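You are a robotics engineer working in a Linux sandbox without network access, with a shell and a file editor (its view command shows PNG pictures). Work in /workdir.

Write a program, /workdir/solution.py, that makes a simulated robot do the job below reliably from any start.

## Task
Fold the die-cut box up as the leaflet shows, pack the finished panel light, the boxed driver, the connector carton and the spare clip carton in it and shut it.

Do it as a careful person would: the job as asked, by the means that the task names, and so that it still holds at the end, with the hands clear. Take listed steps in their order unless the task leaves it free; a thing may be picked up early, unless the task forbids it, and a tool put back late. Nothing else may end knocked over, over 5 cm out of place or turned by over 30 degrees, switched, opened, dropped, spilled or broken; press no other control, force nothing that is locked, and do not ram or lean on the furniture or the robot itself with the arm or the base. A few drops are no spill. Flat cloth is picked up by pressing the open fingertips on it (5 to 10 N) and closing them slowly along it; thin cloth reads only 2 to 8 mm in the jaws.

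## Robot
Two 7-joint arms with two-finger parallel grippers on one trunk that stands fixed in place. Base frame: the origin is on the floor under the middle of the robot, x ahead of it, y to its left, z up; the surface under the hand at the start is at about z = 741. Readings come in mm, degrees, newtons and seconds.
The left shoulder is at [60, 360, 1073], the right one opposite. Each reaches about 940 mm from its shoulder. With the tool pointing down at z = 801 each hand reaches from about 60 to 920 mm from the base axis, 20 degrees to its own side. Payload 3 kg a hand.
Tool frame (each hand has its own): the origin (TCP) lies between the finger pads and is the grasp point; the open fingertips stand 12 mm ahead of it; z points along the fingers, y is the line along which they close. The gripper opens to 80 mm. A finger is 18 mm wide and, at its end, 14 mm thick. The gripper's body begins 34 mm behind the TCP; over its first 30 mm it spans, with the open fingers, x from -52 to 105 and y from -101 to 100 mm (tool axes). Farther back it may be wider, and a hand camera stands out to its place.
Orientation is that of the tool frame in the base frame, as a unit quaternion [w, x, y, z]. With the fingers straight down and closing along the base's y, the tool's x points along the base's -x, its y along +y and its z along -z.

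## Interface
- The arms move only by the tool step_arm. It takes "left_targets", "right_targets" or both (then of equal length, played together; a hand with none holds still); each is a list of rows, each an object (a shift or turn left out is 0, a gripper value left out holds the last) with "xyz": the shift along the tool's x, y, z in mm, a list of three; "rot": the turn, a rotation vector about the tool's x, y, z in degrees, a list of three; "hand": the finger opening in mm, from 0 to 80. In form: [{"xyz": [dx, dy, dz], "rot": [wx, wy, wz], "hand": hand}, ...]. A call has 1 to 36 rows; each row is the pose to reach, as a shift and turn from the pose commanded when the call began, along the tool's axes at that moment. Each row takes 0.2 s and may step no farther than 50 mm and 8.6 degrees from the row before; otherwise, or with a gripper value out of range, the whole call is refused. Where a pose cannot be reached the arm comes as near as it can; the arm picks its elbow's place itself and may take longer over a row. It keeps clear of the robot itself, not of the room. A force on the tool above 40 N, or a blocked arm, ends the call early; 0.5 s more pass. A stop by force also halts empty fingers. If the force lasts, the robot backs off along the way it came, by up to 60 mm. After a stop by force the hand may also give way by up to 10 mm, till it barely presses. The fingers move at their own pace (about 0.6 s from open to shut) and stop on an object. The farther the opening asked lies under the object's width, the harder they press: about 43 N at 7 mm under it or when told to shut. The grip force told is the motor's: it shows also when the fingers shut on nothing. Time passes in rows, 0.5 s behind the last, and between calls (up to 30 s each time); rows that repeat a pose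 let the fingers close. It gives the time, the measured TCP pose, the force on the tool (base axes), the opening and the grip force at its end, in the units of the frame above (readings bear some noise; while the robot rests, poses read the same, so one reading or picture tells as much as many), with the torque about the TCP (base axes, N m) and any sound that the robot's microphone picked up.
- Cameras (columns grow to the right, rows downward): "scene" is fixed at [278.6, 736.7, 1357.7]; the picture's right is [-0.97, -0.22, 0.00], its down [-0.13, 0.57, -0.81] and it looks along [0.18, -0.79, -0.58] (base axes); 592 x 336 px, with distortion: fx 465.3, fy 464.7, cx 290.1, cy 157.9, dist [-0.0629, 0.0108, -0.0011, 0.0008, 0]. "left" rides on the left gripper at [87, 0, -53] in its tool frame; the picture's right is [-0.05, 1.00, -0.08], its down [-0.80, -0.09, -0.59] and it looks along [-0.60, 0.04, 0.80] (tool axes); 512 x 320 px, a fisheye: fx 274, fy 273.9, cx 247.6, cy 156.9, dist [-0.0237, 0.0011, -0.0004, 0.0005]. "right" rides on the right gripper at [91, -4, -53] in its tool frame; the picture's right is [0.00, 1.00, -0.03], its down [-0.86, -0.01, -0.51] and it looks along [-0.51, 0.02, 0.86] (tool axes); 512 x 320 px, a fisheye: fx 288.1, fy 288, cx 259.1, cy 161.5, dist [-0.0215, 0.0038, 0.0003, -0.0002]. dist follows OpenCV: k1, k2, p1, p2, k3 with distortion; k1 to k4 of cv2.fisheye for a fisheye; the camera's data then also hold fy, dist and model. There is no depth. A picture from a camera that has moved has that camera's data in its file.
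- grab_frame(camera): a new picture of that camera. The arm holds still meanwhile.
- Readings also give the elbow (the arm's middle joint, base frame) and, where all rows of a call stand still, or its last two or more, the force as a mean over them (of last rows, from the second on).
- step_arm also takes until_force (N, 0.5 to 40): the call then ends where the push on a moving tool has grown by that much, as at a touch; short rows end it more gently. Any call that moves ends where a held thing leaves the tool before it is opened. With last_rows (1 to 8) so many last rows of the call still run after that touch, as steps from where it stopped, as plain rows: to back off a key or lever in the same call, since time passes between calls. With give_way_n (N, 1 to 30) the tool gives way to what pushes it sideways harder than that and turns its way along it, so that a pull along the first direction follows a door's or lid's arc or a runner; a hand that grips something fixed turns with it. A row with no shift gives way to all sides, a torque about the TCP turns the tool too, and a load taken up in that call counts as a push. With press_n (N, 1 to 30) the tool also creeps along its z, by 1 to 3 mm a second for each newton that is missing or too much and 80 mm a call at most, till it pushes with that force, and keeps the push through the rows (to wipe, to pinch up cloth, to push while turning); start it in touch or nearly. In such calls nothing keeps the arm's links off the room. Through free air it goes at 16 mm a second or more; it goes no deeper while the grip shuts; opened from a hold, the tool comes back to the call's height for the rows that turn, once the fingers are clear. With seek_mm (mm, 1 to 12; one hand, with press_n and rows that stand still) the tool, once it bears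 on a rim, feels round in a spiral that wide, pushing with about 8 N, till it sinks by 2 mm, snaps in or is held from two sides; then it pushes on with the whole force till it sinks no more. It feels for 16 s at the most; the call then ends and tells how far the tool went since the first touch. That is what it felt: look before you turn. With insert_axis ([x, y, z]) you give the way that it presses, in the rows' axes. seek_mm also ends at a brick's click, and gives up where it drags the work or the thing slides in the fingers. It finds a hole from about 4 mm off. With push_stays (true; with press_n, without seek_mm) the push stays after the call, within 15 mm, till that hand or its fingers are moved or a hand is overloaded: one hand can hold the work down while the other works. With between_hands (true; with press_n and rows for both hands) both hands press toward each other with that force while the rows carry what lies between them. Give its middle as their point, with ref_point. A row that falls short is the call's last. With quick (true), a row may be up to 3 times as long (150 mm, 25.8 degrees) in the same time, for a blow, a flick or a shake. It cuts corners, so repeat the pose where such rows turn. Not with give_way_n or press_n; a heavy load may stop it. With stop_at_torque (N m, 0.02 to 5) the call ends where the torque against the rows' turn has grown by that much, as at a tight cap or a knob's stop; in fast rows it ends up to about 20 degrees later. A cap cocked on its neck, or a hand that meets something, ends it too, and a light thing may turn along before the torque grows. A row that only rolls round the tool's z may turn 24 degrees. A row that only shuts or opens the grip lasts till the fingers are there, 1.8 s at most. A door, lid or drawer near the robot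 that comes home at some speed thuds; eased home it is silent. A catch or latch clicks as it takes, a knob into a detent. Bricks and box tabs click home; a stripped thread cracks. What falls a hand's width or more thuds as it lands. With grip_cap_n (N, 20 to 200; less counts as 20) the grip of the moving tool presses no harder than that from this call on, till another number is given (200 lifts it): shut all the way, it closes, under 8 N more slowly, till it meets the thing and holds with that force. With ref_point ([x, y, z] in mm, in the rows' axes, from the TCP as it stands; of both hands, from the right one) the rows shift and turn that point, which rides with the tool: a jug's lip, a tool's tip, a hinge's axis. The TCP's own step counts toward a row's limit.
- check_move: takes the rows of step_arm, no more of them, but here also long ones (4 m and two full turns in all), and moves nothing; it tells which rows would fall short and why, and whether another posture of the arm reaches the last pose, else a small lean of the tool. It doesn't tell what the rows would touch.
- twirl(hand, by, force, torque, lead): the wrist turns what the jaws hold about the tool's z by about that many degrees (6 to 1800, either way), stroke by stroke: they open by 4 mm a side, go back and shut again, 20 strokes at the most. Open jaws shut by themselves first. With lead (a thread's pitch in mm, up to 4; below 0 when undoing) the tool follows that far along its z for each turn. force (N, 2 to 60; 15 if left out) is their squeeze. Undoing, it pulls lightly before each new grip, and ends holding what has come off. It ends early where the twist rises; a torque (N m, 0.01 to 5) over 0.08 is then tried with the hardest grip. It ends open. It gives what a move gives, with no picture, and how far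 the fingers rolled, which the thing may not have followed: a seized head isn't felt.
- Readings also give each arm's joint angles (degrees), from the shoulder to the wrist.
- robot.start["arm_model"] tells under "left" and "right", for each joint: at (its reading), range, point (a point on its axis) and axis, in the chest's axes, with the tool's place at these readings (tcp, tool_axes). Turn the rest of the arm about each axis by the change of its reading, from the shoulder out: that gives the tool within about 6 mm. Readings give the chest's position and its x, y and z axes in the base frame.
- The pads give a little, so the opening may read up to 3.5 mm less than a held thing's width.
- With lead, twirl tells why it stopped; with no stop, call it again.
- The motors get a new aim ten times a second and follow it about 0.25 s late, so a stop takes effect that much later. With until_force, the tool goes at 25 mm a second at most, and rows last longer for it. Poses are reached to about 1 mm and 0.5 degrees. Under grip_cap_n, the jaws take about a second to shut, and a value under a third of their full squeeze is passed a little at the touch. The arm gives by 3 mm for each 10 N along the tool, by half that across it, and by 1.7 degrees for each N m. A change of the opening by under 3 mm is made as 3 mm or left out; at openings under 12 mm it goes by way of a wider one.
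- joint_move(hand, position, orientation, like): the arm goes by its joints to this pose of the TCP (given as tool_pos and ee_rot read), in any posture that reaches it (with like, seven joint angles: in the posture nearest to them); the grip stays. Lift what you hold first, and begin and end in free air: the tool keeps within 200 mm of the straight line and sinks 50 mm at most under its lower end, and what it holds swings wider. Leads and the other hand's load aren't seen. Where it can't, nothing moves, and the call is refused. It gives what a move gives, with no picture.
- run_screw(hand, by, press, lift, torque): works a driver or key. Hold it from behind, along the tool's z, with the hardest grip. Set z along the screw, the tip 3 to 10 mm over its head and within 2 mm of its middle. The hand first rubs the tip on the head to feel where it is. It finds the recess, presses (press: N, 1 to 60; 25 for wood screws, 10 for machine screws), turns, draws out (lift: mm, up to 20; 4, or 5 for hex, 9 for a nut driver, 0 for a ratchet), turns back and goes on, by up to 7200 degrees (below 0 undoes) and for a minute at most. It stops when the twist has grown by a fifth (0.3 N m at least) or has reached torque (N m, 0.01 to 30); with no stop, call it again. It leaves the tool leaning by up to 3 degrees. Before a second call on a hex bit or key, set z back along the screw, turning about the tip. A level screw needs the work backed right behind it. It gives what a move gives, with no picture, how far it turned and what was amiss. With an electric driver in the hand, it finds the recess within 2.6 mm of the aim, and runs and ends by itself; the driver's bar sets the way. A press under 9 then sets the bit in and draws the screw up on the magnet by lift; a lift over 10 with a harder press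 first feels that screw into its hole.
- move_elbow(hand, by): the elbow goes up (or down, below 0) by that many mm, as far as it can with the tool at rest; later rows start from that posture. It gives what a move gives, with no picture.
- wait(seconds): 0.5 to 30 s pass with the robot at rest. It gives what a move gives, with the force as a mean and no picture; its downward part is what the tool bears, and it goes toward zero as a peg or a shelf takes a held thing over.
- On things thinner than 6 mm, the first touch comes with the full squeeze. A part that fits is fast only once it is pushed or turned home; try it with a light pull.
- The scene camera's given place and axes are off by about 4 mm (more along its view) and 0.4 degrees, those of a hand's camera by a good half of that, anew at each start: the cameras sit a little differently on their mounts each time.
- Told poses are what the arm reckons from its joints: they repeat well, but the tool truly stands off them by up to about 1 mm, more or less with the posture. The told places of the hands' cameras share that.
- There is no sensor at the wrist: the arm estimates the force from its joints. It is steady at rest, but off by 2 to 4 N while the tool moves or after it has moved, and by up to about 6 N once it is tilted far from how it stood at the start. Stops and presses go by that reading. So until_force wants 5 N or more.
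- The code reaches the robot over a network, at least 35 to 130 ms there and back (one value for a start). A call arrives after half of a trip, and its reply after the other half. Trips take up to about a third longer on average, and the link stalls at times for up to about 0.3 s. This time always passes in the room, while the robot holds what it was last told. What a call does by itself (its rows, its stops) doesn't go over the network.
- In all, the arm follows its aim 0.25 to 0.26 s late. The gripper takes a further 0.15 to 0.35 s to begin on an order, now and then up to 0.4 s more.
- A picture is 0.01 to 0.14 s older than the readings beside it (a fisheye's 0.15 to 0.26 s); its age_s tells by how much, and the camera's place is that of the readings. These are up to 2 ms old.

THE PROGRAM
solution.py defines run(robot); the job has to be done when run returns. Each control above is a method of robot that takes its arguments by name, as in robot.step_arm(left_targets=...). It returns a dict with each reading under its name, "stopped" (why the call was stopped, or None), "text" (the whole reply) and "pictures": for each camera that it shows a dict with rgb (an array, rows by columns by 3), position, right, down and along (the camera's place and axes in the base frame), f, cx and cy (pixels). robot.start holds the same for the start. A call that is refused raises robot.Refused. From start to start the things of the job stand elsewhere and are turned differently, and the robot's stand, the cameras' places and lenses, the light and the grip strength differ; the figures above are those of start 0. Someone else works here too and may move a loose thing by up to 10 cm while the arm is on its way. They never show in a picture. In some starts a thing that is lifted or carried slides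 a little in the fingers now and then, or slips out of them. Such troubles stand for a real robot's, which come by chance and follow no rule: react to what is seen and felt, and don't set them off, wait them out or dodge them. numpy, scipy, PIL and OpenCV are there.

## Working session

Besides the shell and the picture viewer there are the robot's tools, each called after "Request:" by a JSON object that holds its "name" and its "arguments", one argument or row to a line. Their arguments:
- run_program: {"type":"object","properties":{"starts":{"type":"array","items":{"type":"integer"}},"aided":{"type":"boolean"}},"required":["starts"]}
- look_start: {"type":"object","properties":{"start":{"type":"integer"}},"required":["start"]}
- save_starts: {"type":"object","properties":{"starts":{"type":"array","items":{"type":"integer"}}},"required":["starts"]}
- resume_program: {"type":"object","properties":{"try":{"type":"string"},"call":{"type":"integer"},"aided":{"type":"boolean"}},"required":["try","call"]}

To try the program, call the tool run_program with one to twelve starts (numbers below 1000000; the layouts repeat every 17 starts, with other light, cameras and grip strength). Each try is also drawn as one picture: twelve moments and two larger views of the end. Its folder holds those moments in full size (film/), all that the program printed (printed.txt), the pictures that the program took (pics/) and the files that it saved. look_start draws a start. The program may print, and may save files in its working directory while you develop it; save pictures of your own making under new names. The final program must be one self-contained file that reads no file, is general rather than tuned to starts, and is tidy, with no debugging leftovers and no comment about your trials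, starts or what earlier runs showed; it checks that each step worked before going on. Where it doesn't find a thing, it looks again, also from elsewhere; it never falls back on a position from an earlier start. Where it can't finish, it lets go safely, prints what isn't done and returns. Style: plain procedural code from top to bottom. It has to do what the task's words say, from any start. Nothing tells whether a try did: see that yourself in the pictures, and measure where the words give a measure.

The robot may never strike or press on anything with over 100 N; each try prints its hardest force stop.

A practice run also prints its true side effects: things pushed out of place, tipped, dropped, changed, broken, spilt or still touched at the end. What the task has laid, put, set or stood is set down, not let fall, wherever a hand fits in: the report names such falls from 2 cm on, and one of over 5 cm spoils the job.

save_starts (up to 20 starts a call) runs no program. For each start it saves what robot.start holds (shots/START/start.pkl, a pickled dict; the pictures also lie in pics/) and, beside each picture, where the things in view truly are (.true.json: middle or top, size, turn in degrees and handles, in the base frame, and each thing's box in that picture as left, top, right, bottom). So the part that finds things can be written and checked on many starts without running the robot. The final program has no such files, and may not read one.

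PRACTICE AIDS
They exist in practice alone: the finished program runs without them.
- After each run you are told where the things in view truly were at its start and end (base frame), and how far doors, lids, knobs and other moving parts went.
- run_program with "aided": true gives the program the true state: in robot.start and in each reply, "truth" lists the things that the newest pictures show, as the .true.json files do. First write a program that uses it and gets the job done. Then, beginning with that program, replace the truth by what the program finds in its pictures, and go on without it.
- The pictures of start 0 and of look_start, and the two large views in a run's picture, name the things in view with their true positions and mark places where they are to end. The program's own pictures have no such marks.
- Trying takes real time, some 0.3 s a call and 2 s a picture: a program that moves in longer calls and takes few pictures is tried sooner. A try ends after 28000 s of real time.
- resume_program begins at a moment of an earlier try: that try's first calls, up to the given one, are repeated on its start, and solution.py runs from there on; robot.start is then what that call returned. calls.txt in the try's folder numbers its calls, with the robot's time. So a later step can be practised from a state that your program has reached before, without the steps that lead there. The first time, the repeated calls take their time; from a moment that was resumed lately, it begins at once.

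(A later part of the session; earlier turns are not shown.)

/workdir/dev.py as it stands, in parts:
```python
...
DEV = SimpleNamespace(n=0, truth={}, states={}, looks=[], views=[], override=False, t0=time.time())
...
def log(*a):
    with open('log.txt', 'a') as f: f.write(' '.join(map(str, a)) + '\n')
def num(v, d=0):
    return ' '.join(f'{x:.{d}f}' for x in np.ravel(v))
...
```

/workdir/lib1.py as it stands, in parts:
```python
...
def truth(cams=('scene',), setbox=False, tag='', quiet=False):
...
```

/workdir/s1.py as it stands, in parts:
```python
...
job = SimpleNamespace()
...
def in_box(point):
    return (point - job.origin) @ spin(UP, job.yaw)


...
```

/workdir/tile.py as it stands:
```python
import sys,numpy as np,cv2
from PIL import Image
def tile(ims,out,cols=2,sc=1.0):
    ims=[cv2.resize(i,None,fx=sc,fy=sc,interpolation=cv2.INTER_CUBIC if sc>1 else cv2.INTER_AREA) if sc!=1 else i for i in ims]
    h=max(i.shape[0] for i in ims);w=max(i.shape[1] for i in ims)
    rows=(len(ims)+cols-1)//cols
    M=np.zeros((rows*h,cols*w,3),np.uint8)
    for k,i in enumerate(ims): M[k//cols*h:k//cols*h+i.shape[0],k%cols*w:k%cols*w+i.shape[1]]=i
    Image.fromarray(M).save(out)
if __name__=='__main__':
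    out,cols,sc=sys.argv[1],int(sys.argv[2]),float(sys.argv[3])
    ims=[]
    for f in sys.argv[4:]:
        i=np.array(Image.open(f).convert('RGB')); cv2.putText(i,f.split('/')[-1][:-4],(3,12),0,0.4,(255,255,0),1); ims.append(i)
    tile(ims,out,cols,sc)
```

```bash
cd /workdir && cat dev.py; cat B.py; cat L.sh; cat S.sh; cat E.py
```

```text
# ================================================================ practice only
import pickle, traceback, zlib, base64, sys, time
DEV = SimpleNamespace(n=0, truth={}, states={}, looks=[], views=[], override=False, t0=time.time())
np.set_printoptions(suppress=True, precision=1, legacy='1.25')
def log(*a):
    with open('log.txt', 'a') as f: f.write(' '.join(map(str, a)) + '\n')
def num(v, d=0):
    return ' '.join(f'{x:.{d}f}' for x in np.ravel(v))
class Proxy:
    def __init__(self, robot):
        self.r, self.Refused, self.start = robot, robot.Refused, robot.start
        if 'left_tool_pos' not in self.start: self.start = self.wait(seconds=0.5)
    def __getattr__(self, name):
        def call(**kw):
            DEV.n += 1
            try: r = getattr(self.r, name)(**kw)
            except self.Refused as e:
                log(f' #{DEV.n} REFUSED {name}', str(e)[:150]); raise
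            if name == 'grab_frame':
                DEV.truth.update({t['name']: t for t in r.get('truth', [])}); DEV.rgb = r['pictures'][kw['camera']]['rgb']
            elif name != 'wait':
                DEV.truth = {}
            if name in ('step_arm', 'joint_move') and hasattr(job, 'origin'):
                f = sys._getframe(1)
                while f.f_code.co_name in ('move', 'go', 'travel', 'feel', 'set_fingers'): f = f.f_back
                Q = spin(UP, job.yaw)
                for h in HANDS:
                    if h + '_targets' in kw or kw.get('hand') == h:
                        p = np.array(r[h + '_tool_pos'])
                        st = '' if not r['stopped'] else 'touch' if 'changed by' in r['stopped'] else 'STOP ' + r['stopped'][8:100]
                        log(f" #{DEV.n} {f.f_code.co_name[:9]} {h[0]} [{num(in_box(p), 1)}] e[{num((p - job.aim[h][0]) @ Q)}] F[{num(np.array(r[h + '_ft_force']) @ Q)}] w{r[h + '_grip_width']:.1f}/{r[h + '_grasp_force']:.1f}",
                            f"o[{num(np.array(r[OTHER[h] + '_ft_force']) @ Q)}]", st, '|', num(r[h + '_joint angles']))
                extra = [l for l in r['text'].split('\n') if not l.startswith(('left_', 'right_', 'time_s', 'chest', 'left joints allow', 'right joints allow', 'stopped in', 'stops so far'))]
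                if extra and name == 'step_arm': log(f' #{DEV.n} TEXT', ' / '.join(extra).replace('hand out of reach, approached as far as the arm can', 'OOR')[:200])
            return r
        return call
def state():
    return pickle.dumps({k: v for k, v in vars(job).items() if k not in ('robot', 'reply')})
def true_box():
    T = DEV.truth
    if 'die-cut box' not in T: return None
    pts = [((0, 0), T['die-cut box']['centre'][:2])]
    back = T.get('die-cut box back wall', {}).get('now', 99)
    for n, p in (('front wall', (0, 97.5)), ('back wall', (0, -97.5)), ('left side', (119.5, 0)), ('right side', (-119.5, 0)), ('lid', (0, -150.5)), ('lid flap', (0, -335.7))):
        if 'die-cut box ' + n in T and ('lid' not in n or abs(back) < 3): pts.append((p, T['die-cut box ' + n]['pivot'][:2]))
    a, b = (np.array(x) @ [1, 1j] for x in zip(*pts))
    yaw = (T['die-cut box']['yaw']) % 360 - 180
    r = np.sum((b - b.mean()) * np.conj(a - a.mean())) + 3000 * np.exp(1j * np.radians(yaw)); r /= abs(r)
    c = b.mean() - r * a.mean()
    return np.array([c.real, c.imag, T['die-cut box']['foot_top_z'][0]]), np.degrees(np.angle(r))
TRUE_NAME = {n: 'die-cut box ' + {'front': 'front wall', 'ledge': 'wall top', 'inner': 'inner wall', 'back': 'back wall', 'flap': 'lid flap'}.get(n, n.replace('far', 'left').replace('near', 'right').replace('wing', 'lid wing')) for n in PANELS}
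def report(tag, creases=()):
    t = true_box()
    now = {n: DEV.truth[m]['now'] for n, m in TRUE_NAME.items() if m in DEV.truth}
    short = lambda n: ''.join(w[0] for w in n.split()) if ' ' in n else n[:3]
    txt = ' '.join(f"{short(n)}={now.get(n, np.nan):.0f}" + (f"({job.folds[n]:.0f})" if n in creases else '') for n in PANELS if n in creases or abs(now.get(n, 0)) > 1.5)
    err, over = '', ''
    if t:
        e = np.r_[(job.origin - t[0]) @ spin(UP, job.yaw), job.yaw - t[1]]; err = f'err[{num(e, 1)}]'
        if DEV.override and hasattr(DEV, 'cal') and (norm(e[:2]) > 3 or abs(e[3]) > 1.2):
            job.origin[:2], job.yaw, over = t[0][:2], t[1], 'OVERRIDE'
    for n in creases:
        if DEV.override and n in now and abs(now[n] - job.folds[n]) > 5: job.folds[n], over = now[n], over + ' OVERANGLE'
    log(f'LOOK #{DEV.n} {tag} [{num(job.origin)} {job.yaw:.1f}]', err, txt, over)
def things(tag):
    for n, t in DEV.truth.items():
        if n in CARTONS or 'light' in n: log(f'  {tag} {n[:9]} [{num(in_box(np.array(t["centre"])))}] yaw {t["yaw"] - job.yaw:.0f} tilt {t["tilt"]}')
def keep(kind, args, before):
    DEV.looks.append(dict(kind=kind, n=DEV.n, args=args, state=zlib.compress(before), truth=dict(DEV.truth), views=DEV.views)); DEV.views = []
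def wrap(name, after=None, mark=False):
    inner = globals()[name]
    def outer(*a, **k):
        before = state(); out = None
        if mark:
            DEV.states[DEV.n] = zlib.compress(before); log(f'== #{DEV.n} {name}', *[x for x in a if np.isscalar(x)], f"t={job.reply['time_s']:.0f} real={time.time() - DEV.t0:.0f}")
        try:
            out = inner(*a, **k); return out
        finally:
            if after: after(a, out, before)
    globals()[name] = outer
def after_view(a, v, before):
    DEV.views.append(dict(v, rgb=cv2.imencode('.png', DEV.rgb)[1], free=cv2.imencode('.png', v['free'].astype(np.uint8))[1], truth=dict(DEV.truth)))
def after_look(a, out, before):
    keep('look', a, before); report(''.join(h[0] for h in a[0]) + f' {getattr(DEV, "share", 0):.2f}', a[1:])
def after_carton(a, c, before):
    keep('carton', a[:1], before); t = {k: t for v in DEV.looks[-1]['views'] for k, t in v['truth'].items()}
    DEV.seen = dict(getattr(DEV, 'seen', {}), **t); t = DEV.seen.get(a[0])
    log('FIND', a[0][:9], c and f'[{num(c.foot[:2])}] {c.yaw:.0f} h{c.size[2]} s{c.share:.2f}', c and t and f"err[{num(c.foot[:2] - t['centre'][:2], 1)} {(c.yaw - t['yaw'] + 90) % 180 - 90:.0f}]")
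def after_lamp(a, c, before):
    t = {k: t for v in DEV.views for k, t in v['truth'].items()}; DEV.seen = t; t = t.get('finished panel light'); keep('lamp', (), before)
    log('FIND lamp', c and num(c.middle), c and t and f"err[{num(c.middle - t['centre'], 1)} {c.yaw - t['yaw']:.1f}]")
def after_cal(a, out, before):
    keep('cal', (), before); report('cal'); DEV.cal = 1; log('  mount', num(job.mount['left'], 2), '/', num(job.mount['right'], 2))
def after_in_box(a, out, before):
    log('FIND lamp in box', out); things('true')
wrap('take_view', after_view); wrap('look', after_look); wrap('find_carton', after_carton); wrap('find_lamp', after_lamp)
wrap('fitting_share', lambda a, out, before: setattr(DEV, 'share', out or 0)); wrap('check_cameras', after_cal); wrap('find_lamp_in_box', after_in_box)
wrap('look_at_blank', lambda a, out, before: (keep('blank', (), before), report('blank')))
for _n in '''survey set_aside slide_blank check_cameras fold_sides stand_up crease_lid clear_work_place fold_ears fold_ear fold_front roll_front lock_front shift_tray fold_wing raise_back fold_flap
pack_lamp take_lamp lay_lamp pack_cartons pack_carton shut_lid lower_lid tuck_flap'''.split():
    if _n in globals(): wrap(_n, mark=True)
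def rest(first='survey', last=None):
    names = [s.__name__ for s in STEPS.values()]
    for n in names[names.index(first):names.index(last) + 1 if last else None]: globals()[n]()
def run(robot):
    DEV.n = FIRST_CALL
    proxy = Proxy(robot)
    try:
        if STATE:
            vars(job).update(pickle.loads(zlib.decompress(base64.b64decode(STATE))), robot=proxy, reply=proxy.start); DEV.cal = 1
        else: begin(proxy)
        exec(SCRIPT, globals())
        log('DONE')
    except Exception as e:
        log('FAIL', repr(e), ' < '.join(f'{f.name}:{f.lineno}' for f in traceback.extract_tb(e.__traceback__)[::-1] if f.name not in ('outer', 'run', '<module>')))
    pickle.dump((DEV.states, DEV.looks), open('dev.pkl', 'wb'))
    DEV.override = False
    for c in ('scene', 'left', 'right'): proxy.grab_frame(camera=c)
    report('end'); things('end')
def peek(tag='', cams=('scene',)):
    for c in cams: job.robot.grab_frame(camera=c)
    now = {n: DEV.truth[m]['now'] for n, m in TRUE_NAME.items() if m in DEV.truth}
    log('PEEK', tag, f"t={job.reply['time_s']:.0f}", ' '.join(f"{''.join(w[0] for w in n.split()) if ' ' in n else n}={a}" for n, a in now.items()))
def pause(s):
    job.reply = job.robot.wait(seconds=s)
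def lidpeek(tag):
    for c in ('scene', 'left'): job.robot.grab_frame(camera=c)
    t = true_box(); now = {n: DEV.truth[m]['now'] for n, m in TRUE_NAME.items() if m in DEV.truth}
    log('PEEK', tag, t and f'tray[{num(in_box(t[0])[:2], 1)} {t[1] - job.yaw:.1f}]', [now.get(n) for n in ('back', 'lid', 'flap')])
#!/usr/bin/env python3
# B.py 'script' [run_dir call]
import sys,pickle,base64
src=''.join(open(f'/workdir/s{k}.py').read() for k in (1,2,3,4))+open('/workdir/dev.py').read()
state,first=None,0
if len(sys.argv)>2:
    first=int(sys.argv[3]);state=base64.b64encode(pickle.load(open(f'/workdir/runs/{sys.argv[2]}/dev.pkl','rb'))[0][first])
src+=f'SCRIPT = {sys.argv[1]!r}\nSTATE = {state!r}\nFIRST_CALL = {first}\n'
compile(src,'solution.py','exec');open('/workdir/solution.py','w').write(src)
#!/bin/bash
# L.sh run_glob : summary ; L.sh run_glob from to [cols] : calls
for d in runs/$1*; do echo "--- $d"
if [ -z "$2" ]; then grep -E "^[A-Z=]|^  |STOP|TEXT|REFUSED" $d/log.txt | sed -e 's/ |.*//' | cut -c1-150
else awk -v a=$2 -v b=$3 'match($0,/#[0-9]+/){n=substr($0,RSTART+1,RLENGTH-1)+0} n>=a&&n<=b' $d/log.txt | { if [ -z "$4" ]; then sed -e 's/ |.*//'; else cat; fi; } | sed -e 's/-0\([] ]\)/0\1/g' | cut -c1-170; fi; done
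#!/bin/bash
# S.sh run : one short block per start
for d in $(ls -d runs/$1* | sort -V); do echo "--- $d $(grep '^==' $d/log.txt | tail -1)"; grep -E "^FAIL|^DONE|STOP|REFUSED|TEXT" $d/log.txt | grep -v "held thing left\|heard: click" | sed -e 's/ |.*//' -e 's/the force on the tool passed its limit at//' -e 's/(the read.*//' | cut -c1-170 | tail -${2:-6}; done
def ed(f,*pairs):
    s=open('/workdir/'+f).read()
    for a,b in zip(pairs[::2],pairs[1::2]):
        assert s.count(a)==1,(s.count(a),a)
        s=s.replace(a,b)
    open('/workdir/'+f,'w').write(s)
def cut(f,a,b,new):
    s=open('/workdir/'+f).read();i=s.index(a);j=s.index(b,i+1) if b else len(s)
    open('/workdir/'+f,'w').write(s[:i]+new+s[j:])
```

```bash
cd /workdir && ./L.sh 082_start30 460 490; ls runs/082_start30; ls runs/082_start30/film runs/082_start30/pics | tail -30; cat runs/082_start30/printed.txt
```

```text
--- runs/082_start30
 #460 stand_asi l [-120.9 134.6 125.6] e[0 0 0] F[1 -1 1] w28.0/0.1 o[1 2 0] 
 #461 stand_asi l [-120.5 154.8 205.4] e[0 0 0] F[1 1 1] w28.0/0.0 o[1 2 0] 
 #462 stand_asi l [30.3 230.3 234.1] e[0 0 -1] F[0 0 -1] w80.1/0.1 o[0 2 0] 
== #462 pack_lamp t=903 real=1320
== #462 take_lamp t=903 real=1320
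 #463 take_lamp l [0.6 217.7 337.7] e[-1 0 1] F[2 0 1] w80.1/0.0 o[0 2 0] 
 #466 take_lamp l [42.4 377.4 337.1] e[0 0 0] F[2 0 0] w80.1/0.1 o[0 1 -1] 
FIND lamp 555 280 836 err[0.0 1.6 -0.2 0.1]
 #469 take_lamp l [48.6 298.8 246.1] e[0 0 -1] F[0 1 1] w70.0/0.0 o[1 2 -1] 
 #470 take_lamp l [49.3 298.2 197.7] e[1 -1 1] F[3 0 2] w70.0/0.1 o[1 2 0] 
 #471 take_lamp l [49.3 299.4 146.4] e[1 0 -1] F[2 0 1] w70.0/0.1 o[1 1 -1] 
 #472 take_lamp l [49.3 299.5 146.4] e[1 1 -1] F[2 0 1] w35.6/27.9 o[1 1 -1] 
 #473 take_lamp l [48.5 299.6 231.6] e[0 1 0] F[3 0 0] w35.6/28.3 o[1 1 -1] 
== #473 lay_lamp t=921 real=1367
 #474 lay_lamp l [23.7 101.0 112.2] e[0 0 -1] F[4 -1 2] w35.6/27.8 o[0 2 0] 
 #475 lay_lamp l [23.2 101.3 86.4] e[-1 1 6] F[2 -1 2] w35.6/28.1 o[0 2 0] touch
 #476 lay_lamp l [23.5 101.3 86.5] e[0 0 0] F[2 0 2] w54.3/0.1 o[0 1 0] 
 #477 lay_lamp l [23.0 145.7 158.9] e[0 -1 1] F[4 1 4] w54.3/0.1 o[0 1 1] 
 #478 lay_lamp l [25.2 135.2 109.1] e[0 0 -1] F[3 0 1] w0.0/21.9 o[1 3 1] 
 #479 lay_lamp l [25.0 97.6 92.3] e[0 0 0] F[1 1 1] w0.0/22.0 o[0 2 0] 
 #480 hover l [25.2 -35.3 92.4] e[0 0 0] F[1 1 2] w0.0/21.5 o[1 2 0] 
 #481 hover l [25.4 -34.9 66.1] e[0 0 0] F[2 0 1] w0.0/21.8 o[1 2 0] 
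 #482 slide_lam l [24.8 -35.0 44.6] e[0 0 0] F[3 0 2] w0.0/22.2 o[0 2 0] 
FAIL Stuck('the panel light was not felt') slide_lamp:1354 < pack_lamp:1364 < rest:1656
LOOK #485 end [507 -20 747 0.2] err[-3.9 -0.4 -1.2 0.2] fro=90 led=80 inn=99 bac=8 lid=6 fla=59 fs=88 fbe=63 ns=90 nbe=75 
  end finished  [-15 -125 49] yaw 162 tilt 158
  end boxed dri [214 -555 12] yaw -124 tilt 0
  end connector [-5 -541 11] yaw -122 tilt 0
  end spare cli [239 -406 11] yaw -171 tilt 0
calls.txt
dev.pkl
film
film.png
log.txt
pics
printed.txt
solution.py
420_left.json
420_left.png
431_left.json
431_left.png
433_right.json
433_right.png
451_right.json
451_right.png
459_right.json
459_right.png
469_left.json
469_left.png
472_right.json
472_right.png
484_left.json
484_left.png
486_right.json
486_right.png
500_right.json
500_right.png
517_left.json
517_left.png
521_left.json
521_left.png
536_scene.json
536_scene.png
537_left.json
537_left.png
538_right.json
538_right.png
```

```bash
cd /workdir && for d in runs/082_start*; do echo "--- $d"; awk '/^== #[0-9]+ lay_lamp/{p=1} /^== #[0-9]+ pack_cartons/{p=0} p' $d/log.txt | grep -E "lay_lamp|FIND|true fin" | sed -e 's/ |.*//' -e 's/ o\[[^]]*\]//' -e 's/ e\[[^]]*\]//' | head -12; done | cut -c1-110 | head -70
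```

```text
--- runs/082_start17
== #577 lay_lamp t=1108 real=1578
 #578 lay_lamp l [22.9 100.7 112.1] F[-0 -1 -1] w35.4/33.2 
 #579 lay_lamp l [22.7 100.3 85.8] F[-1 -1 1] w35.4/33.3 touch
 #580 lay_lamp l [22.9 100.6 85.8] F[-0 -1 -1] w54.6/0.2 
 #581 lay_lamp l [22.4 146.1 157.1] F[1 0 -2] w54.6/0.0 
 #582 lay_lamp l [24.8 134.5 110.9] F[0 -1 1] w0.0/25.5 
 #583 lay_lamp l [25.6 98.6 91.5] F[0 -0 -1] w0.0/25.9 
FIND lamp in box [21.  -4.5]
  true finished  [20 -5 20] yaw -180 tilt 180
FIND lamp in box [23.7 -7.8]
  true finished  [23 -8 20] yaw -180 tilt 180
--- runs/082_start19
== #509 lay_lamp t=986 real=1483
 #510 lay_lamp l [23.9 100.6 112.8] F[1 2 -3] w35.5/33.0 
 #511 lay_lamp l [24.0 100.5 86.1] F[1 1 -1] w35.5/32.9 touch
 #512 lay_lamp l [23.8 101.1 86.4] F[2 2 -2] w54.2/0.0 
 #513 lay_lamp l [23.7 146.1 157.6] F[1 1 -3] w54.2/0.1 
 #514 lay_lamp l [26.1 134.6 110.1] F[2 1 -0] w0.0/23.0 
 #515 lay_lamp l [24.0 97.4 92.2] F[2 1 -1] w0.0/22.7 
FIND lamp in box [19.1 -3.6]
  true finished  [18 -5 21] yaw 180 tilt 180
FIND lamp in box [24.3 -8.5]
  true finished  [23 -9 21] yaw 181 tilt 180
--- runs/082_start20
== #523 lay_lamp t=1065 real=1553
 #524 lay_lamp l [25.5 100.0 114.9] F[-1 1 1] w35.6/23.9 
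 #525 lay_lamp l [25.1 100.0 85.9] F[-0 0 2] w35.6/24.4 touch
 #526 lay_lamp l [25.1 99.9 85.9] F[-0 0 3] w53.6/0.1 
 #527 lay_lamp l [24.9 145.2 158.0] F[-1 2 2] w53.6/0.0 
 #528 lay_lamp l [25.5 134.9 110.3] F[1 -0 2] w0.0/18.5 
 #529 lay_lamp l [24.5 98.5 90.9] F[-1 1 0] w0.0/18.4 
FIND lamp in box [ 23.7 -11. ]
  true finished  [24 -12 22] yaw -180 tilt 180
--- runs/082_start22
== #524 lay_lamp t=1002 real=1481
 #525 lay_lamp l [23.8 100.6 114.3] F[-1 -1 -0] w35.5/28.0 
 #526 lay_lamp l [23.7 100.9 88.8] F[-2 -1 -1] w35.5/27.5 touch
 #527 lay_lamp l [23.7 100.4 88.9] F[-2 -1 1] w53.5/0.0 
 #528 lay_lamp l [23.3 145.6 160.6] F[-1 -1 -0] w53.5/0.0 
 #529 lay_lamp l [25.0 134.5 109.5] F[0 -1 1] w0.0/21.5 
 #530 lay_lamp l [25.5 97.6 92.7] F[-1 -0 1] w0.0/20.8 
FIND lamp in box [17.5  5.1]
  true finished  [18 3 21] yaw -179 tilt 180
FIND lamp in box [24.1 -8.2]
  true finished  [23 -10 21] yaw -179 tilt 180
--- runs/082_start26
== #552 lay_lamp t=1085 real=1567
 #553 lay_lamp l [23.9 100.5 113.4] F[-2 1 -1] w35.5/21.7 
 #554 lay_lamp l [23.4 101.0 86.7] F[-2 1 0] w35.5/22.2 touch
 #555 lay_lamp l [23.4 100.9 86.9] F[-2 0 0] w53.5/0.1 
 #556 lay_lamp l [23.2 145.4 158.7] F[-2 2 1] w53.5/0.0 
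 #557 lay_lamp l [24.7 134.8 110.7] F[0 0 1] w0.0/17.6 
 #558 lay_lamp l [25.7 98.5 91.5] F[-0 1 1] w0.0/17.0 
FIND lamp in box [21.9  5.8]
  true finished  [22 4 20] yaw -180 tilt 180
FIND lamp in box [24.5 -7.5]
  true finished  [25 -9 20] yaw -179 tilt 180
--- runs/082_start27
== #545 lay_lamp t=1111 real=1602
 #546 lay_lamp l [24.4 101.2 112.2] F[2 -2 -0] w35.6/23.8 
 #547 lay_lamp l [24.2 101.3 87.0] F[3 -1 -1] w35.5/23.5 touch
 #548 lay_lamp l [24.4 101.2 87.2] F[4 -0 0] w53.7/0.0 
 #549 lay_lamp l [23.8 145.9 158.5] F[4 -1 -0] w53.7/0.2 
 #550 lay_lamp l [25.7 134.5 110.8] F[1 -0 -0] w0.0/17.6 
 #551 lay_lamp l [24.5 98.1 91.7] F[0 -0 1] w0.0/16.9 
FIND lamp in box [ 21.9 -12.4]
  true finished  [22 -14 21] yaw -179 tilt 180
FIND lamp in box [ 24.1 -11.5]
  true finished  [24 -14 21] yaw -179 tilt 180
```

View /workdir/runs/082_start30/film.png

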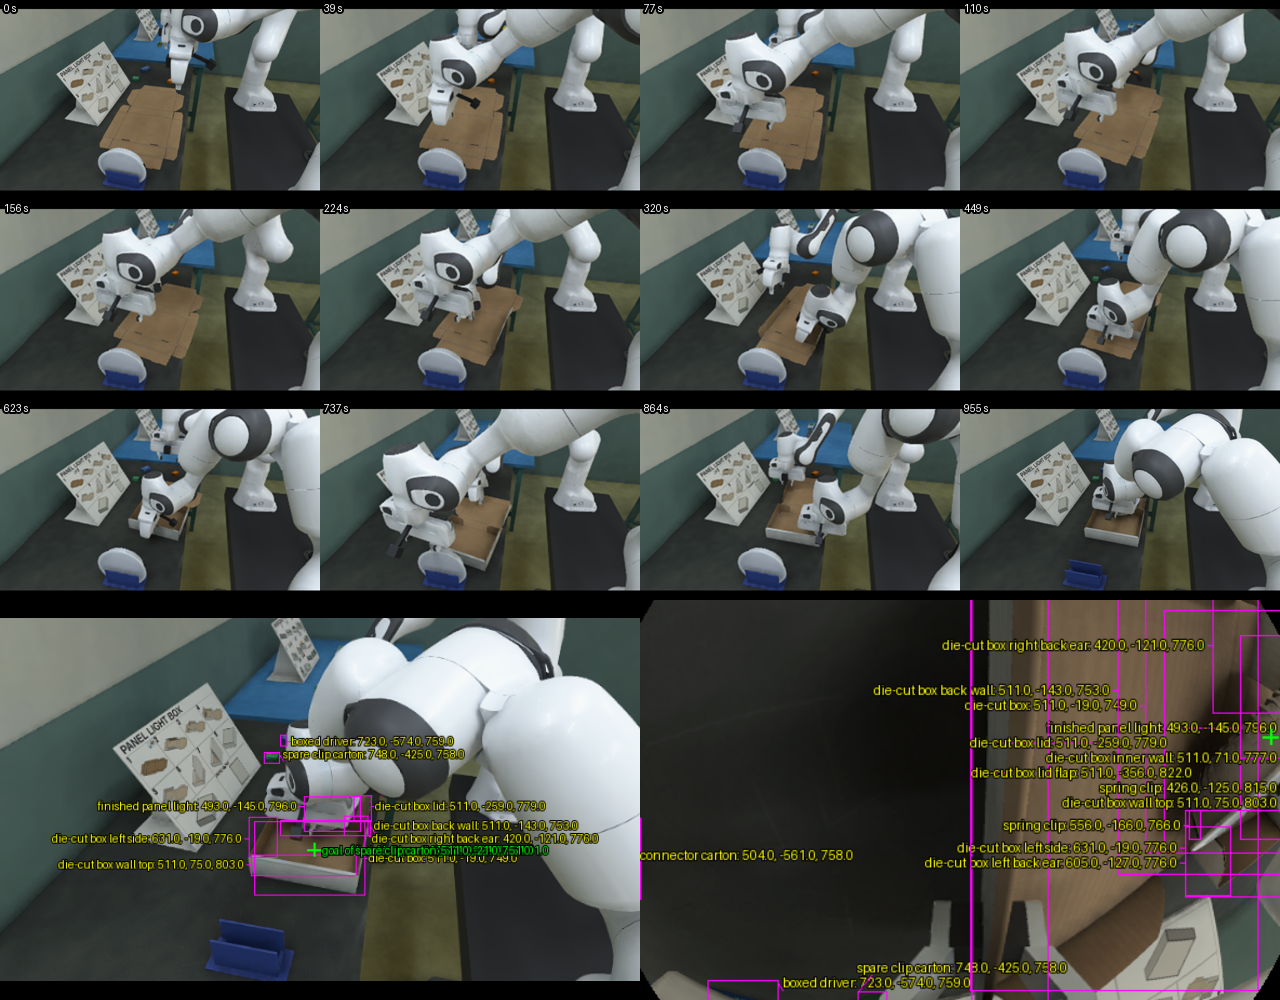

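```bash
cd /workdir && ./L.sh 082_start17 640 672 | cut -c1-130; ./L.sh 082_start22 608 630 | cut -c1-130; for d in runs/082_start*; do tail -4 $d/log.txt | tr '\n' ' ' | sed -e 's/  end//g' -e 's/yaw//g' -e 's/tilt/t/g'; echo; done
```

```text
--- runs/082_start17
 #641 take_cart r [-124.4 -522.9 149.6] e[0 0 0] F[-3 0 0] w49.9/0.1 o[0 -2 2] 
 #642 take_cart r [-123.8 -522.8 50.2] e[0 0 0] F[-1 0 1] w49.9/0.1 o[1 -1 0] 
 #643 take_cart r [-123.9 -522.9 20.2] e[0 0 0] F[1 0 1] w49.9/0.1 o[1 -1 0] 
 #644 take_cart r [-124.1 -522.9 20.3] e[0 0 0] F[1 1 1] w29.1/18.6 o[1 -1 0] 
 #645 take_cart r [-124.0 -522.3 135.1] e[0 0 0] F[-2 0 -1] w29.1/18.9 o[0 -1 1] 
LOOK #647 l 0.85 [480 3 750 0.7] err[2.2 -1.6 -0.5 0.0] fro=90 led=80 inn=99 lid=-2 fla=57 fs=89 fw=89 ffe=90 nw=89 nfe=90 
 #648 lower_car r [-97.2 -408.5 135.2] e[-11 -446 37] F[-1 0 2] w11.2/0.0 o[-1 -1 1] STOP in row 7 (right hand): the held thing le
 #648 TEXT heard: thud
 #649 lower_car r [-86.5 37.6 98.0] e[0 0 0] F[0 0 0] w0.0/1.8 o[1 -2 0] 
 #650 lower_car r [-86.5 38.6 88.1] e[0 1 0] F[-1 0 1] w0.0/1.7 o[0 -2 1] 
 #651 lower_car r [-86.0 38.1 34.1] e[0 0 0] F[-1 0 -1] w0.0/2.6 o[0 -2 1] 
 #652 lower_car r [-86.1 38.9 23.1] e[0 1 4] F[-1 1 1] w0.0/2.0 o[0 -2 1] touch
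 #653 spot_cart r [-182.6 -532.8 180.5] e[-1 0 0] F[0 2 0] w80.1/0.1 o[1 -2 0] 
 #654 set_elbow r [-182.3 -532.7 180.3] e[0 0 0] F[-1 1 2] w80.1/0.0 o[1 -1 0] 
FIND connector [385 -454] 47 h20 s1.10 err[-0.4 -0.9 0]
 #657 spot_cart r [-145.8 -464.6 180.3] e[-1 1 0] F[-2 1 2] w80.1/0.0 o[1 -1 0] 
 #658 set_elbow r [-145.6 -464.7 179.9] e[0 0 0] F[0 1 -2] w80.1/0.0 o[0 -3 0] 
FIND connector [385 -454] 47 h20 s1.10 err[-0.1 -0.8 0]
 #661 take_cart r [-101.5 -455.8 149.5] e[0 0 0] F[0 0 1] w49.9/0.0 o[1 -1 0] 
 #662 take_cart r [-100.7 -455.1 50.7] e[0 0 1] F[-2 0 1] w49.9/0.0 o[0 -1 0] 
 #663 take_cart r [-100.7 -455.1 19.8] e[0 0 0] F[0 1 0] w49.9/0.1 o[-1 -1 -1] 
 #664 take_cart r [-100.8 -455.1 20.0] e[0 0 0] F[0 1 0] w29.1/18.4 o[-1 -1 0] 
 #665 take_cart r [-101.1 -455.3 135.1] e[0 0 0] F[-2 1 0] w29.1/18.1 o[1 -1 -1] 
LOOK #667 l 0.85 [480 3 750 0.7] err[2.1 -1.1 -0.5 0.1] fro=90 led=80 inn=99 bac=14 lid=-2 fla=57 fw=89 ffe=90 nw=89 nfe=90 
 #668 lower_car r [-83.3 38.2 97.6] e[3 0 0] F[-1 1 0] w28.9/17.9 o[0 -1 -1] 
 #669 lower_car r [-86.6 38.0 87.8] e[0 0 0] F[-1 2 0] w28.9/18.5 o[0 -2 -1] 
 #670 lower_car r [-86.3 38.3 33.9] e[0 0 0] F[-1 -1 2] w28.9/17.5 o[0 -2 -1] 
 #671 lower_car r [-86.2 38.3 25.9] e[0 0 7] F[-2 0 1] w28.9/18.0 o[0 -2 -1] touch
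 #672 lower_car r [-86.2 38.3 25.9] e[0 0 0] F[-2 0 1] w33.8/0.1 o[0 -2 -1] 
--- runs/082_start22
 #608 take_cart r [-88.4 -533.1 51.1] e[1 0 1] F[1 0 -1] w53.5/0.0 o[-1 0 0] 
 #609 take_cart r [-89.9 -533.9 19.3] e[-1 -1 -1] F[0 1 1] w53.5/0.0 o[0 0 0] 
 #610 take_cart r [-90.0 -533.8 19.4] e[-1 -1 -1] F[0 1 1] w32.9/17.6 o[0 0 0] 
 #611 take_cart r [-90.1 -533.3 134.2] e[-1 0 -1] F[-1 -1 -2] w32.9/17.8 o[0 0 0] 
LOOK #613 l 0.84 [548 -8 732 -0.1] err[1.4 0.0 0.4 -0.0] fro=90 led=80 inn=99 lid=-2 fla=57 fs=89 fw=89 ffe=90 nw=90 nfe=90 
 #614 lower_car r [-79.3 -432.0 134.4] e[7 -444 36] F[-1 0 -2] w5.2/0.0 o[-2 0 0] STOP in row 6 (right hand): the held thing left 
 #614 TEXT heard: thud
 #615 lower_car r [-86.8 12.0 98.7] e[0 0 1] F[-1 0 -2] w0.0/9.7 o[-1 -1 0] 
 #616 lower_car r [-85.8 12.2 87.7] e[1 0 0] F[-2 2 0] w0.0/9.8 o[-1 -1 0] 
 #617 lower_car r [-85.9 12.4 33.4] e[1 0 -1] F[-1 2 -1] w0.0/9.2 o[-1 -1 0] 
 #618 lower_car r [-86.1 13.0 22.4] e[0 1 3] F[-1 0 0] w0.0/9.7 o[-1 -1 0] touch
 #619 spot_cart r [-161.7 -534.3 179.5] e[-1 -1 0] F[-1 1 -2] w79.6/0.1 o[-1 0 1] 
 #620 set_elbow r [-161.7 -534.2 179.5] e[0 0 0] F[-1 1 -1] w79.6/0.1 o[-1 0 0] 
FIND spare cli [463 -477] 175 h20 s1.00 err[-0.4 0.8 0]
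 #623 spot_cart r [-157.5 -470.2 179.8] e[-1 0 0] F[-2 1 -1] w79.6/0.0 o[-1 0 1] 
FIND spare cli [463 -477] 173 h20 s1.03 err[0.1 0.6 -2]
 #626 take_cart r [-83.7 -469.0 150.2] e[1 1 0] F[-2 1 0] w53.7/0.1 o[0 0 0] 
 #627 take_cart r [-84.2 -469.4 49.4] e[0 0 -1] F[-2 2 1] w53.7/0.0 o[-1 0 0] 
 #628 take_cart r [-84.5 -470.1 20.4] e[0 0 0] F[0 2 1] w53.7/0.0 o[0 -1 0] 
 #629 take_cart r [-84.3 -469.9 20.4] e[0 0 0] F[-2 0 -1] w33.0/18.2 o[0 -1 0] 
 #630 take_cart r [-84.9 -470.1 135.5] e[-1 0 0] F[0 1 -2] w33.0/18.2 o[-1 -1 0] 
 finished  [24 -8 20]  -180 t 180  boxed dri [-85 -55 14]  89 t 0  connector [-86 58 14]  0 t 0  spare cli [-84 13 14]  -181 t 0 
 finished  [25 -9 21]  -179 t 180  boxed dri [-82 -57 14]  91 t 0  connector [-85 57 13]  181 t 0  spare cli [-82 11 13]  180 t 0 
 finished  [26 -10 22]  -179 t 180  boxed dri [-83 -57 15]  90 t 0  connector [-85 58 14]  1 t 0  spare cli [-84 13 14]  0 t 0 
 finished  [26 -11 21]  -179 t 180  boxed dri [-84 -57 14]  90 t 0  connector [-83 57 13]  0 t 0  spare cli [-85 12 13]  -179 t 0 
 finished  [25 -9 20]  -179 t 180  boxed dri [-82 -56 14]  -87 t 0  connector [-85 57 13]  -180 t 0  spare cli [-85 11 13]  -179 t 0 
 finished  [25 -11 21]  -179 t 180  boxed dri [-85 -57 14]  -90 t 0  connector [-85 58 13]  0 t 0  spare cli [-86 13 13]  -1 t 0 
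 finished  [25 -11 21]  -180 t 180  boxed dri [-86 -53 14]  91 t 0  connector [-86 58 13]  -179 t 0  spare cli [-86 13 13]  1 t 0 
 finished  [25 -11 21]  -180 t 180  boxed dri [-84 -53 14]  -90 t 0  connector [-84 57 13]  -180 t 0  spare cli [-85 13 13]  -180 t 0 
 finished  [-15 -125 49]  162 t 158  boxed dri [214 -555 12]  -124 t 0  connector [-5 -541 11]  -122 t 0  spare cli [239 -406 11]  -171 t 0 
 finished  [25 -10 21]  -180 t 180  boxed dri [-85 -58 14]  90 t 0  connector [-85 57 13]  -180 t 0  spare cli [-86 13 13]  -180 t 0 
```

```bash
cd /workdir && cat >> dev.py <<'EOF'
def trace(name='finished panel light', cams=('scene',)):
    inner = globals()['move']
    def outer(*a, **k):
        out = inner(*a, **k)
        for c in cams: job.robot.grab_frame(camera=c)
        t = DEV.truth.get(name)
        if t: log(f'   at [{num(in_box(np.array(t["centre"])))}] yaw {t["yaw"] - job.yaw:.0f} tilt {t["tilt"]}')
        return out
    globals()['move'] = outer
EOF
./B.py "trace(cams=('scene','left')); lay_lamp(); slide_lamp(25,-35,(0,-30))" 082_start30 473; sed -n 520,545p runs/082_start30/calls.txt | cut -c1-150; wc -l runs/082_start30/calls.txt; tail -15 runs/082_start30/calls.txt | cut -c1-120
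```

```text
485 runs/082_start30/calls.txt
471 916.9 s step_arm
472 918.8 s step_arm
473 921.2 s step_arm
474 930.6 s step_arm
475 935.2 s step_arm
476 937.6 s step_arm
477 939.9 s step_arm
478 944.0 s step_arm
479 948.1 s step_arm
480 949.8 s step_arm
481 950.8 s step_arm
482 954.3 s step_arm
483 954.4 s grab_frame
484 954.5 s grab_frame
485 954.5 s grab_frame
```

Request:
{"name": "resume_program", "arguments": {
  "try": "082_start30",
  "call": 473,
  "aided": true
}}

```text
start 30: the program ran to its end; ended at 966 s after 46 calls; force stops 0; side effects: pz box flap is still touched; picture: runs/083_start30/film.png
truly, at the start (base frame, mm): die-cut box middle [561.0, 4.0, 749.0], turned -178.0 degrees; finished panel light middle [555.0, 278.0, 836.0], turned 2.0 degrees; die-cut box inside top [561.0, 2.0, 751.0], turned -178.0 degrees; boxed driver middle [723.0, -574.0, 759.0], turned -124.0 degrees; connector carton middle [515.0, -452.0, 758.0], turned -122.0 degrees; spare clip carton middle [748.0, -425.0, 758.0], turned -171.0 degrees; die-cut box lid flap middle [572.0, -354.0, 749.0], turned to 0.0 degrees (shut 90.0, open 0.0); die-cut box right side middle [415.0, 0.0, 749.0], turned to 0.0 degrees (shut 90.0, open 0.0); die-cut box right front ear middle [411.0, 123.0, 749.0], turned to -0.0 degrees (shut 90.0, open 0.0); spring clip middle [483.0, 270.0, 836.0], turned to -0.0 degrees (shut 0.0, open 140.0); die-cut box lid middle [569.0, -239.0, 749.0], turned to 0.0 degrees (shut 90.0, open 0.0); die-cut box right lid wing middle [433.0, -247.0, 749.0], turned to 0.0 degrees (shut 90.0, open 0.0); die-cut box front wall middle [557.0, 128.0, 749.0], turned to -0.0 degrees (shut 90.0, open 0.0); die-cut box right back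 ear middle [419.0, -124.0, 749.0], turned to 0.0 degrees (shut 90.0, open 0.0); die-cut box left lid wing middle [705.0, -239.0, 749.0], turned to 0.0 degrees (shut 90.0, open 0.0); die-cut box wall top middle [556.0, 158.0, 749.0], turned to -0.0 degrees (shut 90.0, open 0.0)
truly, at the end (base frame, mm): die-cut box middle [511.0, -19.0, 749.0], turned -180.0 degrees; finished panel light middle [532.0, -36.0, 768.0], turned -180.0 degrees; die-cut box inside top [511.0, -21.0, 751.0], turned -180.0 degrees; boxed driver middle [723.0, -574.0, 759.0], turned -124.0 degrees; connector carton middle [504.0, -561.0, 758.0], turned -122.0 degrees; spare clip carton middle [748.0, -425.0, 758.0], turned -171.0 degrees; die-cut box lid flap middle [511.0, -356.0, 822.0], turned to 60.4 degrees (shut 90.0, open 0.0); die-cut box lid middle [511.0, -259.0, 782.0], turned to -1.6 degrees (shut 90.0, open 0.0); die-cut box right lid wing middle [396.0, -258.0, 803.0], turned to 88.7 degrees (shut 90.0, open 0.0); die-cut box left lid wing middle [627.0, -258.0, 803.0], turned to 89.1 degrees (shut 90.0, open 0.0); die-cut box wall top middle [511.0, 75.0, 803.0], turned to 80.1 degrees (shut 90.0, open 0.0); die-cut box front wall middle [511.0, 79.0, 776.0], turned to 89.5 degrees (shut 90.0, open 0.0); die-cut box inner wall middle [511.0, 72.0, 777.0], turned to 99.0 degrees (shut 90.0, open 0.0); die-cut box left front ear middle [602.0, 75.0, 776.0], turned to 89.6 degrees (shut 90.0, open 0.0); die-cut box back wall middle [511.0, -143.0, 756.0], turned to 13.9 degrees (shut 90.0, open 0.0); die-cut box right back ear middle [421.0, -114.0, 776.0], turned to 88.6 degrees (shut 90.0, open 0.0)
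truly, parts that move: die-cut box lid flap turns from 90 (shut) to 0 (open) degrees: 0 at the start, -1.2 to 73.5 on the way, 60.4 at the end; die-cut box right side turns from 90 (shut) to 0 (open) degrees: 0 at the start, 0 to 145.1 on the way, 89.8 at the end; die-cut box right front ear turns from 90 (shut) to 0 (open) degrees: -0 at the start, -22.5 to 169.3 on the way, 89.6 at the end; spring clip turns from 0 (shut) to 140 (open) degrees: -0 at the start, -0 to -0 on the way, -0 at the end; die-cut box lid turns from 90 (shut) to 0 (open) degrees: 0 at the start, -1.6 to 10.3 on the way, -1.6 at the end; die-cut box right lid wing turns from 90 (shut) to 0 (open) degrees: 0 at the start, -0.1 to 165.7 on the way, 88.7 at the end; die-cut box front wall turns from 90 (shut) to 0 (open) degrees: -0 at the start, -0 to 91 on the way, 89.5 at the end; die-cut box right back ear turns from 90 (shut) to 0 (open) degrees: 0 at the start, -22.4 to 168.5 on the way, 88.6 at the end
```

```bash
cd /workdir && ./L.sh 083 473 520 | cut -c1-120; ls runs/083_start30/pics | grep png | tr '\n' ' '
```

```text
--- runs/083_start30
== #473 lay_lamp t=921 real=1233
 #474 outer l [23.8 101.2 112.3] e[0 0 -1] F[4 -1 2] w35.6/27.6 o[0 2 0] 
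   at [24 56 80] yaw -180 tilt 145
 #477 outer l [23.5 101.6 86.4] e[0 1 6] F[3 -1 3] w35.6/27.9 o[0 1 -1] touch
   at [24 56 55] yaw -180 tilt 146
 #480 outer l [23.6 101.5 86.6] e[0 0 0] F[3 1 2] w53.5/0.0 o[1 1 -1] 
   at [24 56 54] yaw -180 tilt 146
 #483 outer l [23.1 145.5 158.1] e[0 -1 0] F[5 0 2] w53.5/0.0 o[1 2 -1] 
   at [24 55 54] yaw -180 tilt 146
 #486 outer l [25.4 134.9 110.0] e[0 0 0] F[1 -1 1] w0.0/21.8 o[0 3 0] 
   at [24 54 54] yaw -180 tilt 147
 #489 outer l [24.8 98.4 92.3] e[0 0 0] F[2 2 0] w0.0/21.7 o[1 2 0] 
   at [24 15 31] yaw -180 tilt 171
 #492 outer l [24.5 -34.8 92.7] e[0 0 1] F[2 1 1] w0.0/21.4 o[1 3 0] 
   at [23 15 31] yaw -180 tilt 171
 #495 outer l [25.0 -35.1 65.9] e[0 0 0] F[3 0 2] w0.0/21.1 o[0 2 0] 
   at [24 15 31] yaw -180 tilt 171
 #498 outer l [25.5 -34.9 54.4] e[1 0 9] F[2 1 2] w0.0/21.9 o[1 2 1] touch
   at [24 15 31] yaw -180 tilt 171
 #501 outer l [26.7 -64.7 50.7] e[1 0 -4] F[2 3 10] w0.0/22.2 o[0 2 1] 
   at [25 -16 21] yaw -180 tilt 180
 #504 outer l [26.3 -64.6 106.3] e[0 0 -4] F[2 0 0] w0.0/21.5 o[1 2 1] 
   at [25 -16 21] yaw -180 tilt 180
 #507 outer l [24.8 134.3 127.1] e[-1 -1 1] F[2 -3 2] w0.0/21.7 o[1 2 0] 
   at [25 -16 21] yaw -180 tilt 180
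 #510 set_elbow l [24.9 134.4 127.6] e[0 0 0] F[1 -1 -1] w0.0/21.6 o[1 3 0] 
 #511 outer l [25.8 155.3 205.0] e[-1 0 0] F[2 -1 1] w0.0/21.9 o[2 2 0] 
   at [25 -16 21] yaw -180 tilt 180
 #514 outer l [30.4 149.1 234.9] e[0 -1 0] F[2 0 0] w80.1/0.1 o[2 2 0] 
   at [25 -16 21] yaw -180 tilt 180
DONE
LOOK #519 end [507 -20 747 0.2] err[-3.7 -0.2 -1.2 0.2] fro=90 led=80 inn=99 bac=14 lid=-2 fla=60 fw=89 ffe=90 nw=89 nbe
  end finished  [25 -16 21] yaw -180 tilt 180
  end boxed dri [214 -555 12] yaw -124 tilt 0
  end connector [-5 -541 11] yaw -122 tilt 0
  end spare cli [239 -406 11] yaw -171 tilt 0
529_scene.png 530_left.png 532_scene.png 533_left.png 535_scene.png 536_left.png 538_scene.png 539_left.png 541_scene.png 542_left.png 544_scene.png 545_left.png 547_scene.png 548_left.png 550_scene.png 551_left.png 553_scene.png 554_left.png 556_scene.png 557_left.png 559_scene.png 560_left.png 562_scene.png 563_left.png 566_scene.png 567_left.png 569_scene.png 570_left.png 571_scene.png 572_left.png 573_right.png 
```

```bash
cd /workdir && ./B.py "lay_lamp(); peek('a',('scene','left','right')); things('after lay'); trace(cams=('scene',)); slide_lamp(25,-35,(0,-30))" 082_start30 473
```

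```text
(no output)
```

Request:
{"name": "resume_program", "arguments": {
  "try": "082_start30",
  "call": 473,
  "aided": true
}}

```text
start 30: the program ran to its end; ended at 954 s after 18 calls; force stops 0; side effects: pz box flap is still touched; picture: runs/084_start30/film.png
truly, at the start (base frame, mm): die-cut box middle [561.0, 4.0, 749.0], turned -178.0 degrees; finished panel light middle [555.0, 278.0, 836.0], turned 2.0 degrees; die-cut box inside top [561.0, 2.0, 751.0], turned -178.0 degrees; boxed driver middle [723.0, -574.0, 759.0], turned -124.0 degrees; connector carton middle [515.0, -452.0, 758.0], turned -122.0 degrees; spare clip carton middle [748.0, -425.0, 758.0], turned -171.0 degrees; die-cut box lid flap middle [572.0, -354.0, 749.0], turned to 0.0 degrees (shut 90.0, open 0.0); die-cut box right side middle [415.0, 0.0, 749.0], turned to 0.0 degrees (shut 90.0, open 0.0); die-cut box right front ear middle [411.0, 123.0, 749.0], turned to -0.0 degrees (shut 90.0, open 0.0); spring clip middle [483.0, 270.0, 836.0], turned to -0.0 degrees (shut 0.0, open 140.0); die-cut box lid middle [569.0, -239.0, 749.0], turned to 0.0 degrees (shut 90.0, open 0.0); die-cut box right lid wing middle [433.0, -247.0, 749.0], turned to 0.0 degrees (shut 90.0, open 0.0); die-cut box front wall middle [557.0, 128.0, 749.0], turned to -0.0 degrees (shut 90.0, open 0.0); die-cut box right back ear middle [419.0, -124.0, 749.0], turned to 0.0 degrees (shut 90.0, open 0.0); die-cut box left lid wing middle [705.0, -239.0, 749.0], turned to 0.0 degrees (shut 90.0, open 0.0); die-cut box wall top middle [556.0, 158.0, 749.0], turned to -0.0 degrees (shut 90.0, open 0.0)
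truly, at the end (base frame, mm): die-cut box middle [511.0, -19.0, 749.0], turned -180.0 degrees; finished panel light middle [493.0, -145.0, 796.0], turned 160.0 degrees; die-cut box inside top [511.0, -21.0, 751.0], turned -180.0 degrees; boxed driver middle [723.0, -574.0, 759.0], turned -124.0 degrees; connector carton middle [504.0, -561.0, 758.0], turned -122.0 degrees; spare clip carton middle [748.0, -425.0, 758.0], turned -171.0 degrees; die-cut box lid flap middle [511.0, -355.0, 822.0], turned to 58.7 degrees (shut 90.0, open 0.0); die-cut box back wall middle [511.0, -143.0, 753.0], turned to 7.4 degrees (shut 90.0, open 0.0); die-cut box left back ear middle [606.0, -127.0, 776.0], turned to 61.5 degrees (shut 90.0, open 0.0); die-cut box left side middle [631.0, -19.0, 776.0], turned to 88.5 degrees (shut 90.0, open 0.0); die-cut box lid middle [511.0, -259.0, 778.0], turned to 6.6 degrees (shut 90.0, open 0.0); spring clip middle [556.0, -169.0, 766.0], turned to -0.0 degrees (shut 0.0, open 140.0); die-cut box inner wall middle [511.0, 72.0, 777.0], turned to 99.0 degrees (shut 90.0, open 0.0); spring clip middle [427.0, -123.0, 815.0], turned to -0.0 degrees (shut 0.0, open 140.0); die-cut box wall top middle [511.0, 75.0, 803.0], turned to 80.1 degrees (shut 90.0, open 0.0); die-cut box right back ear middle [420.0, -120.0, 776.0], turned to 77.7 degrees (shut 90.0, open 0.0)
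truly, parts that move: die-cut box lid flap turns from 90 (shut) to 0 (open) degrees: 0 at the start, 0 to 60.4 on the way, 58.7 at the end; die-cut box right side turns from 90 (shut) to 0 (open) degrees: 0 at the start, 0 to 0 on the way, 0 at the end; die-cut box right front ear turns from 90 (shut) to 0 (open) degrees: -0 at the start, -0 to -0 on the way, -0 at the end; spring clip turns from 0 (shut) to 140 (open) degrees: -0 at the start, -0 to -0 on the way, -0 at the end; die-cut box lid turns from 90 (shut) to 0 (open) degrees: 0 at the start, -1.6 to 6.8 on the way, 6.6 at the end; die-cut box right lid wing turns from 90 (shut) to 0 (open) degrees: 0 at the start, 0 to 88.8 on the way, 88.7 at the end; die-cut box front wall turns from 90 (shut) to 0 (open) degrees: -0 at the start, -0 to 89.6 on the way, 89.6 at the end; die-cut box right back ear turns from 90 (shut) to 0 (open) degrees: 0 at the start, 0 to 88.6 on the way, 77.7 at the end
```

```bash
cd /workdir && ./L.sh 084 473 492 | cut -c1-120
```

```text
--- runs/084_start30
== #473 lay_lamp t=921 real=7
 #474 lay_lamp l [23.5 101.1 112.0] e[0 0 -1] F[3 -1 2] w35.6/27.6 o[1 1 0] 
 #475 lay_lamp l [23.7 101.4 86.9] e[0 1 7] F[2 -1 3] w35.6/28.2 o[0 0 0] touch
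 #476 lay_lamp l [23.7 101.3 87.0] e[0 0 0] F[2 -1 3] w54.3/0.0 o[0 1 0] 
 #477 lay_lamp l [23.7 146.3 158.5] e[0 0 0] F[4 1 2] w54.3/0.0 o[0 1 0] 
 #478 lay_lamp l [25.2 134.5 110.3] e[0 0 0] F[2 1 1] w0.0/22.1 o[1 2 0] 
 #479 lay_lamp l [25.3 99.2 91.2] e[0 1 -1] F[2 1 1] w0.0/21.7 o[1 1 0] 
PEEK a t=948 front=89.5 ledge=80.1 inner=99.0 lid=-1.6 flap=60.4 fs=88.7 fw=89.1 ffe=89.6 nw=88.7
  after lay finished  [25 22 48] yaw -180 tilt 154
  after lay boxed dri [214 -555 12] yaw -124 tilt 0
  after lay connector [-5 -541 11] yaw -122 tilt 0
  after lay spare cli [239 -406 11] yaw -171 tilt 0
 #483 outer l [24.7 -34.6 90.8] e[0 0 -1] F[3 1 2] w0.0/21.6 o[2 2 -1] 
   at [-15 -117 54] yaw 164 tilt 160
 #485 outer l [25.2 -34.8 66.7] e[0 0 1] F[2 1 1] w0.0/21.9 o[1 2 -1] 
   at [-14 -123 49] yaw 162 tilt 161
 #487 outer l [25.1 -34.8 44.9] e[0 0 0] F[3 -1 2] w0.0/22.3 o[0 3 0] 
   at [-15 -125 49] yaw 160 tilt 158
FAIL Stuck('the panel light was not felt') slide_lamp:1354
LOOK #491 end [507 -20 747 0.2] err[-3.8 -0.3 -1.2 0.1] fro=90 led=80 inn=99 bac=7 lid=7 fla=59 fs=88 fbe=62 nbe=78 
  end finished  [-15 -125 49] yaw 160 tilt 158
  end boxed dri [214 -555 12] yaw -124 tilt 0
  end connector [-5 -541 11] yaw -122 tilt 0
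  end spare cli [239 -406 11] yaw -171 tilt 0
```

```bash
cd /workdir && ls runs/084_start30/pics | grep png | tr '\n' ' '; cd runs/084_start30/pics; python3 /workdir/tile.py /workdir/v/a.png 3 1 $(ls *.png | head -3)
```

```text
535_scene.png 536_left.png 537_right.png 539_scene.png 541_scene.png 543_scene.png 544_scene.png 545_left.png 546_right.png 
```

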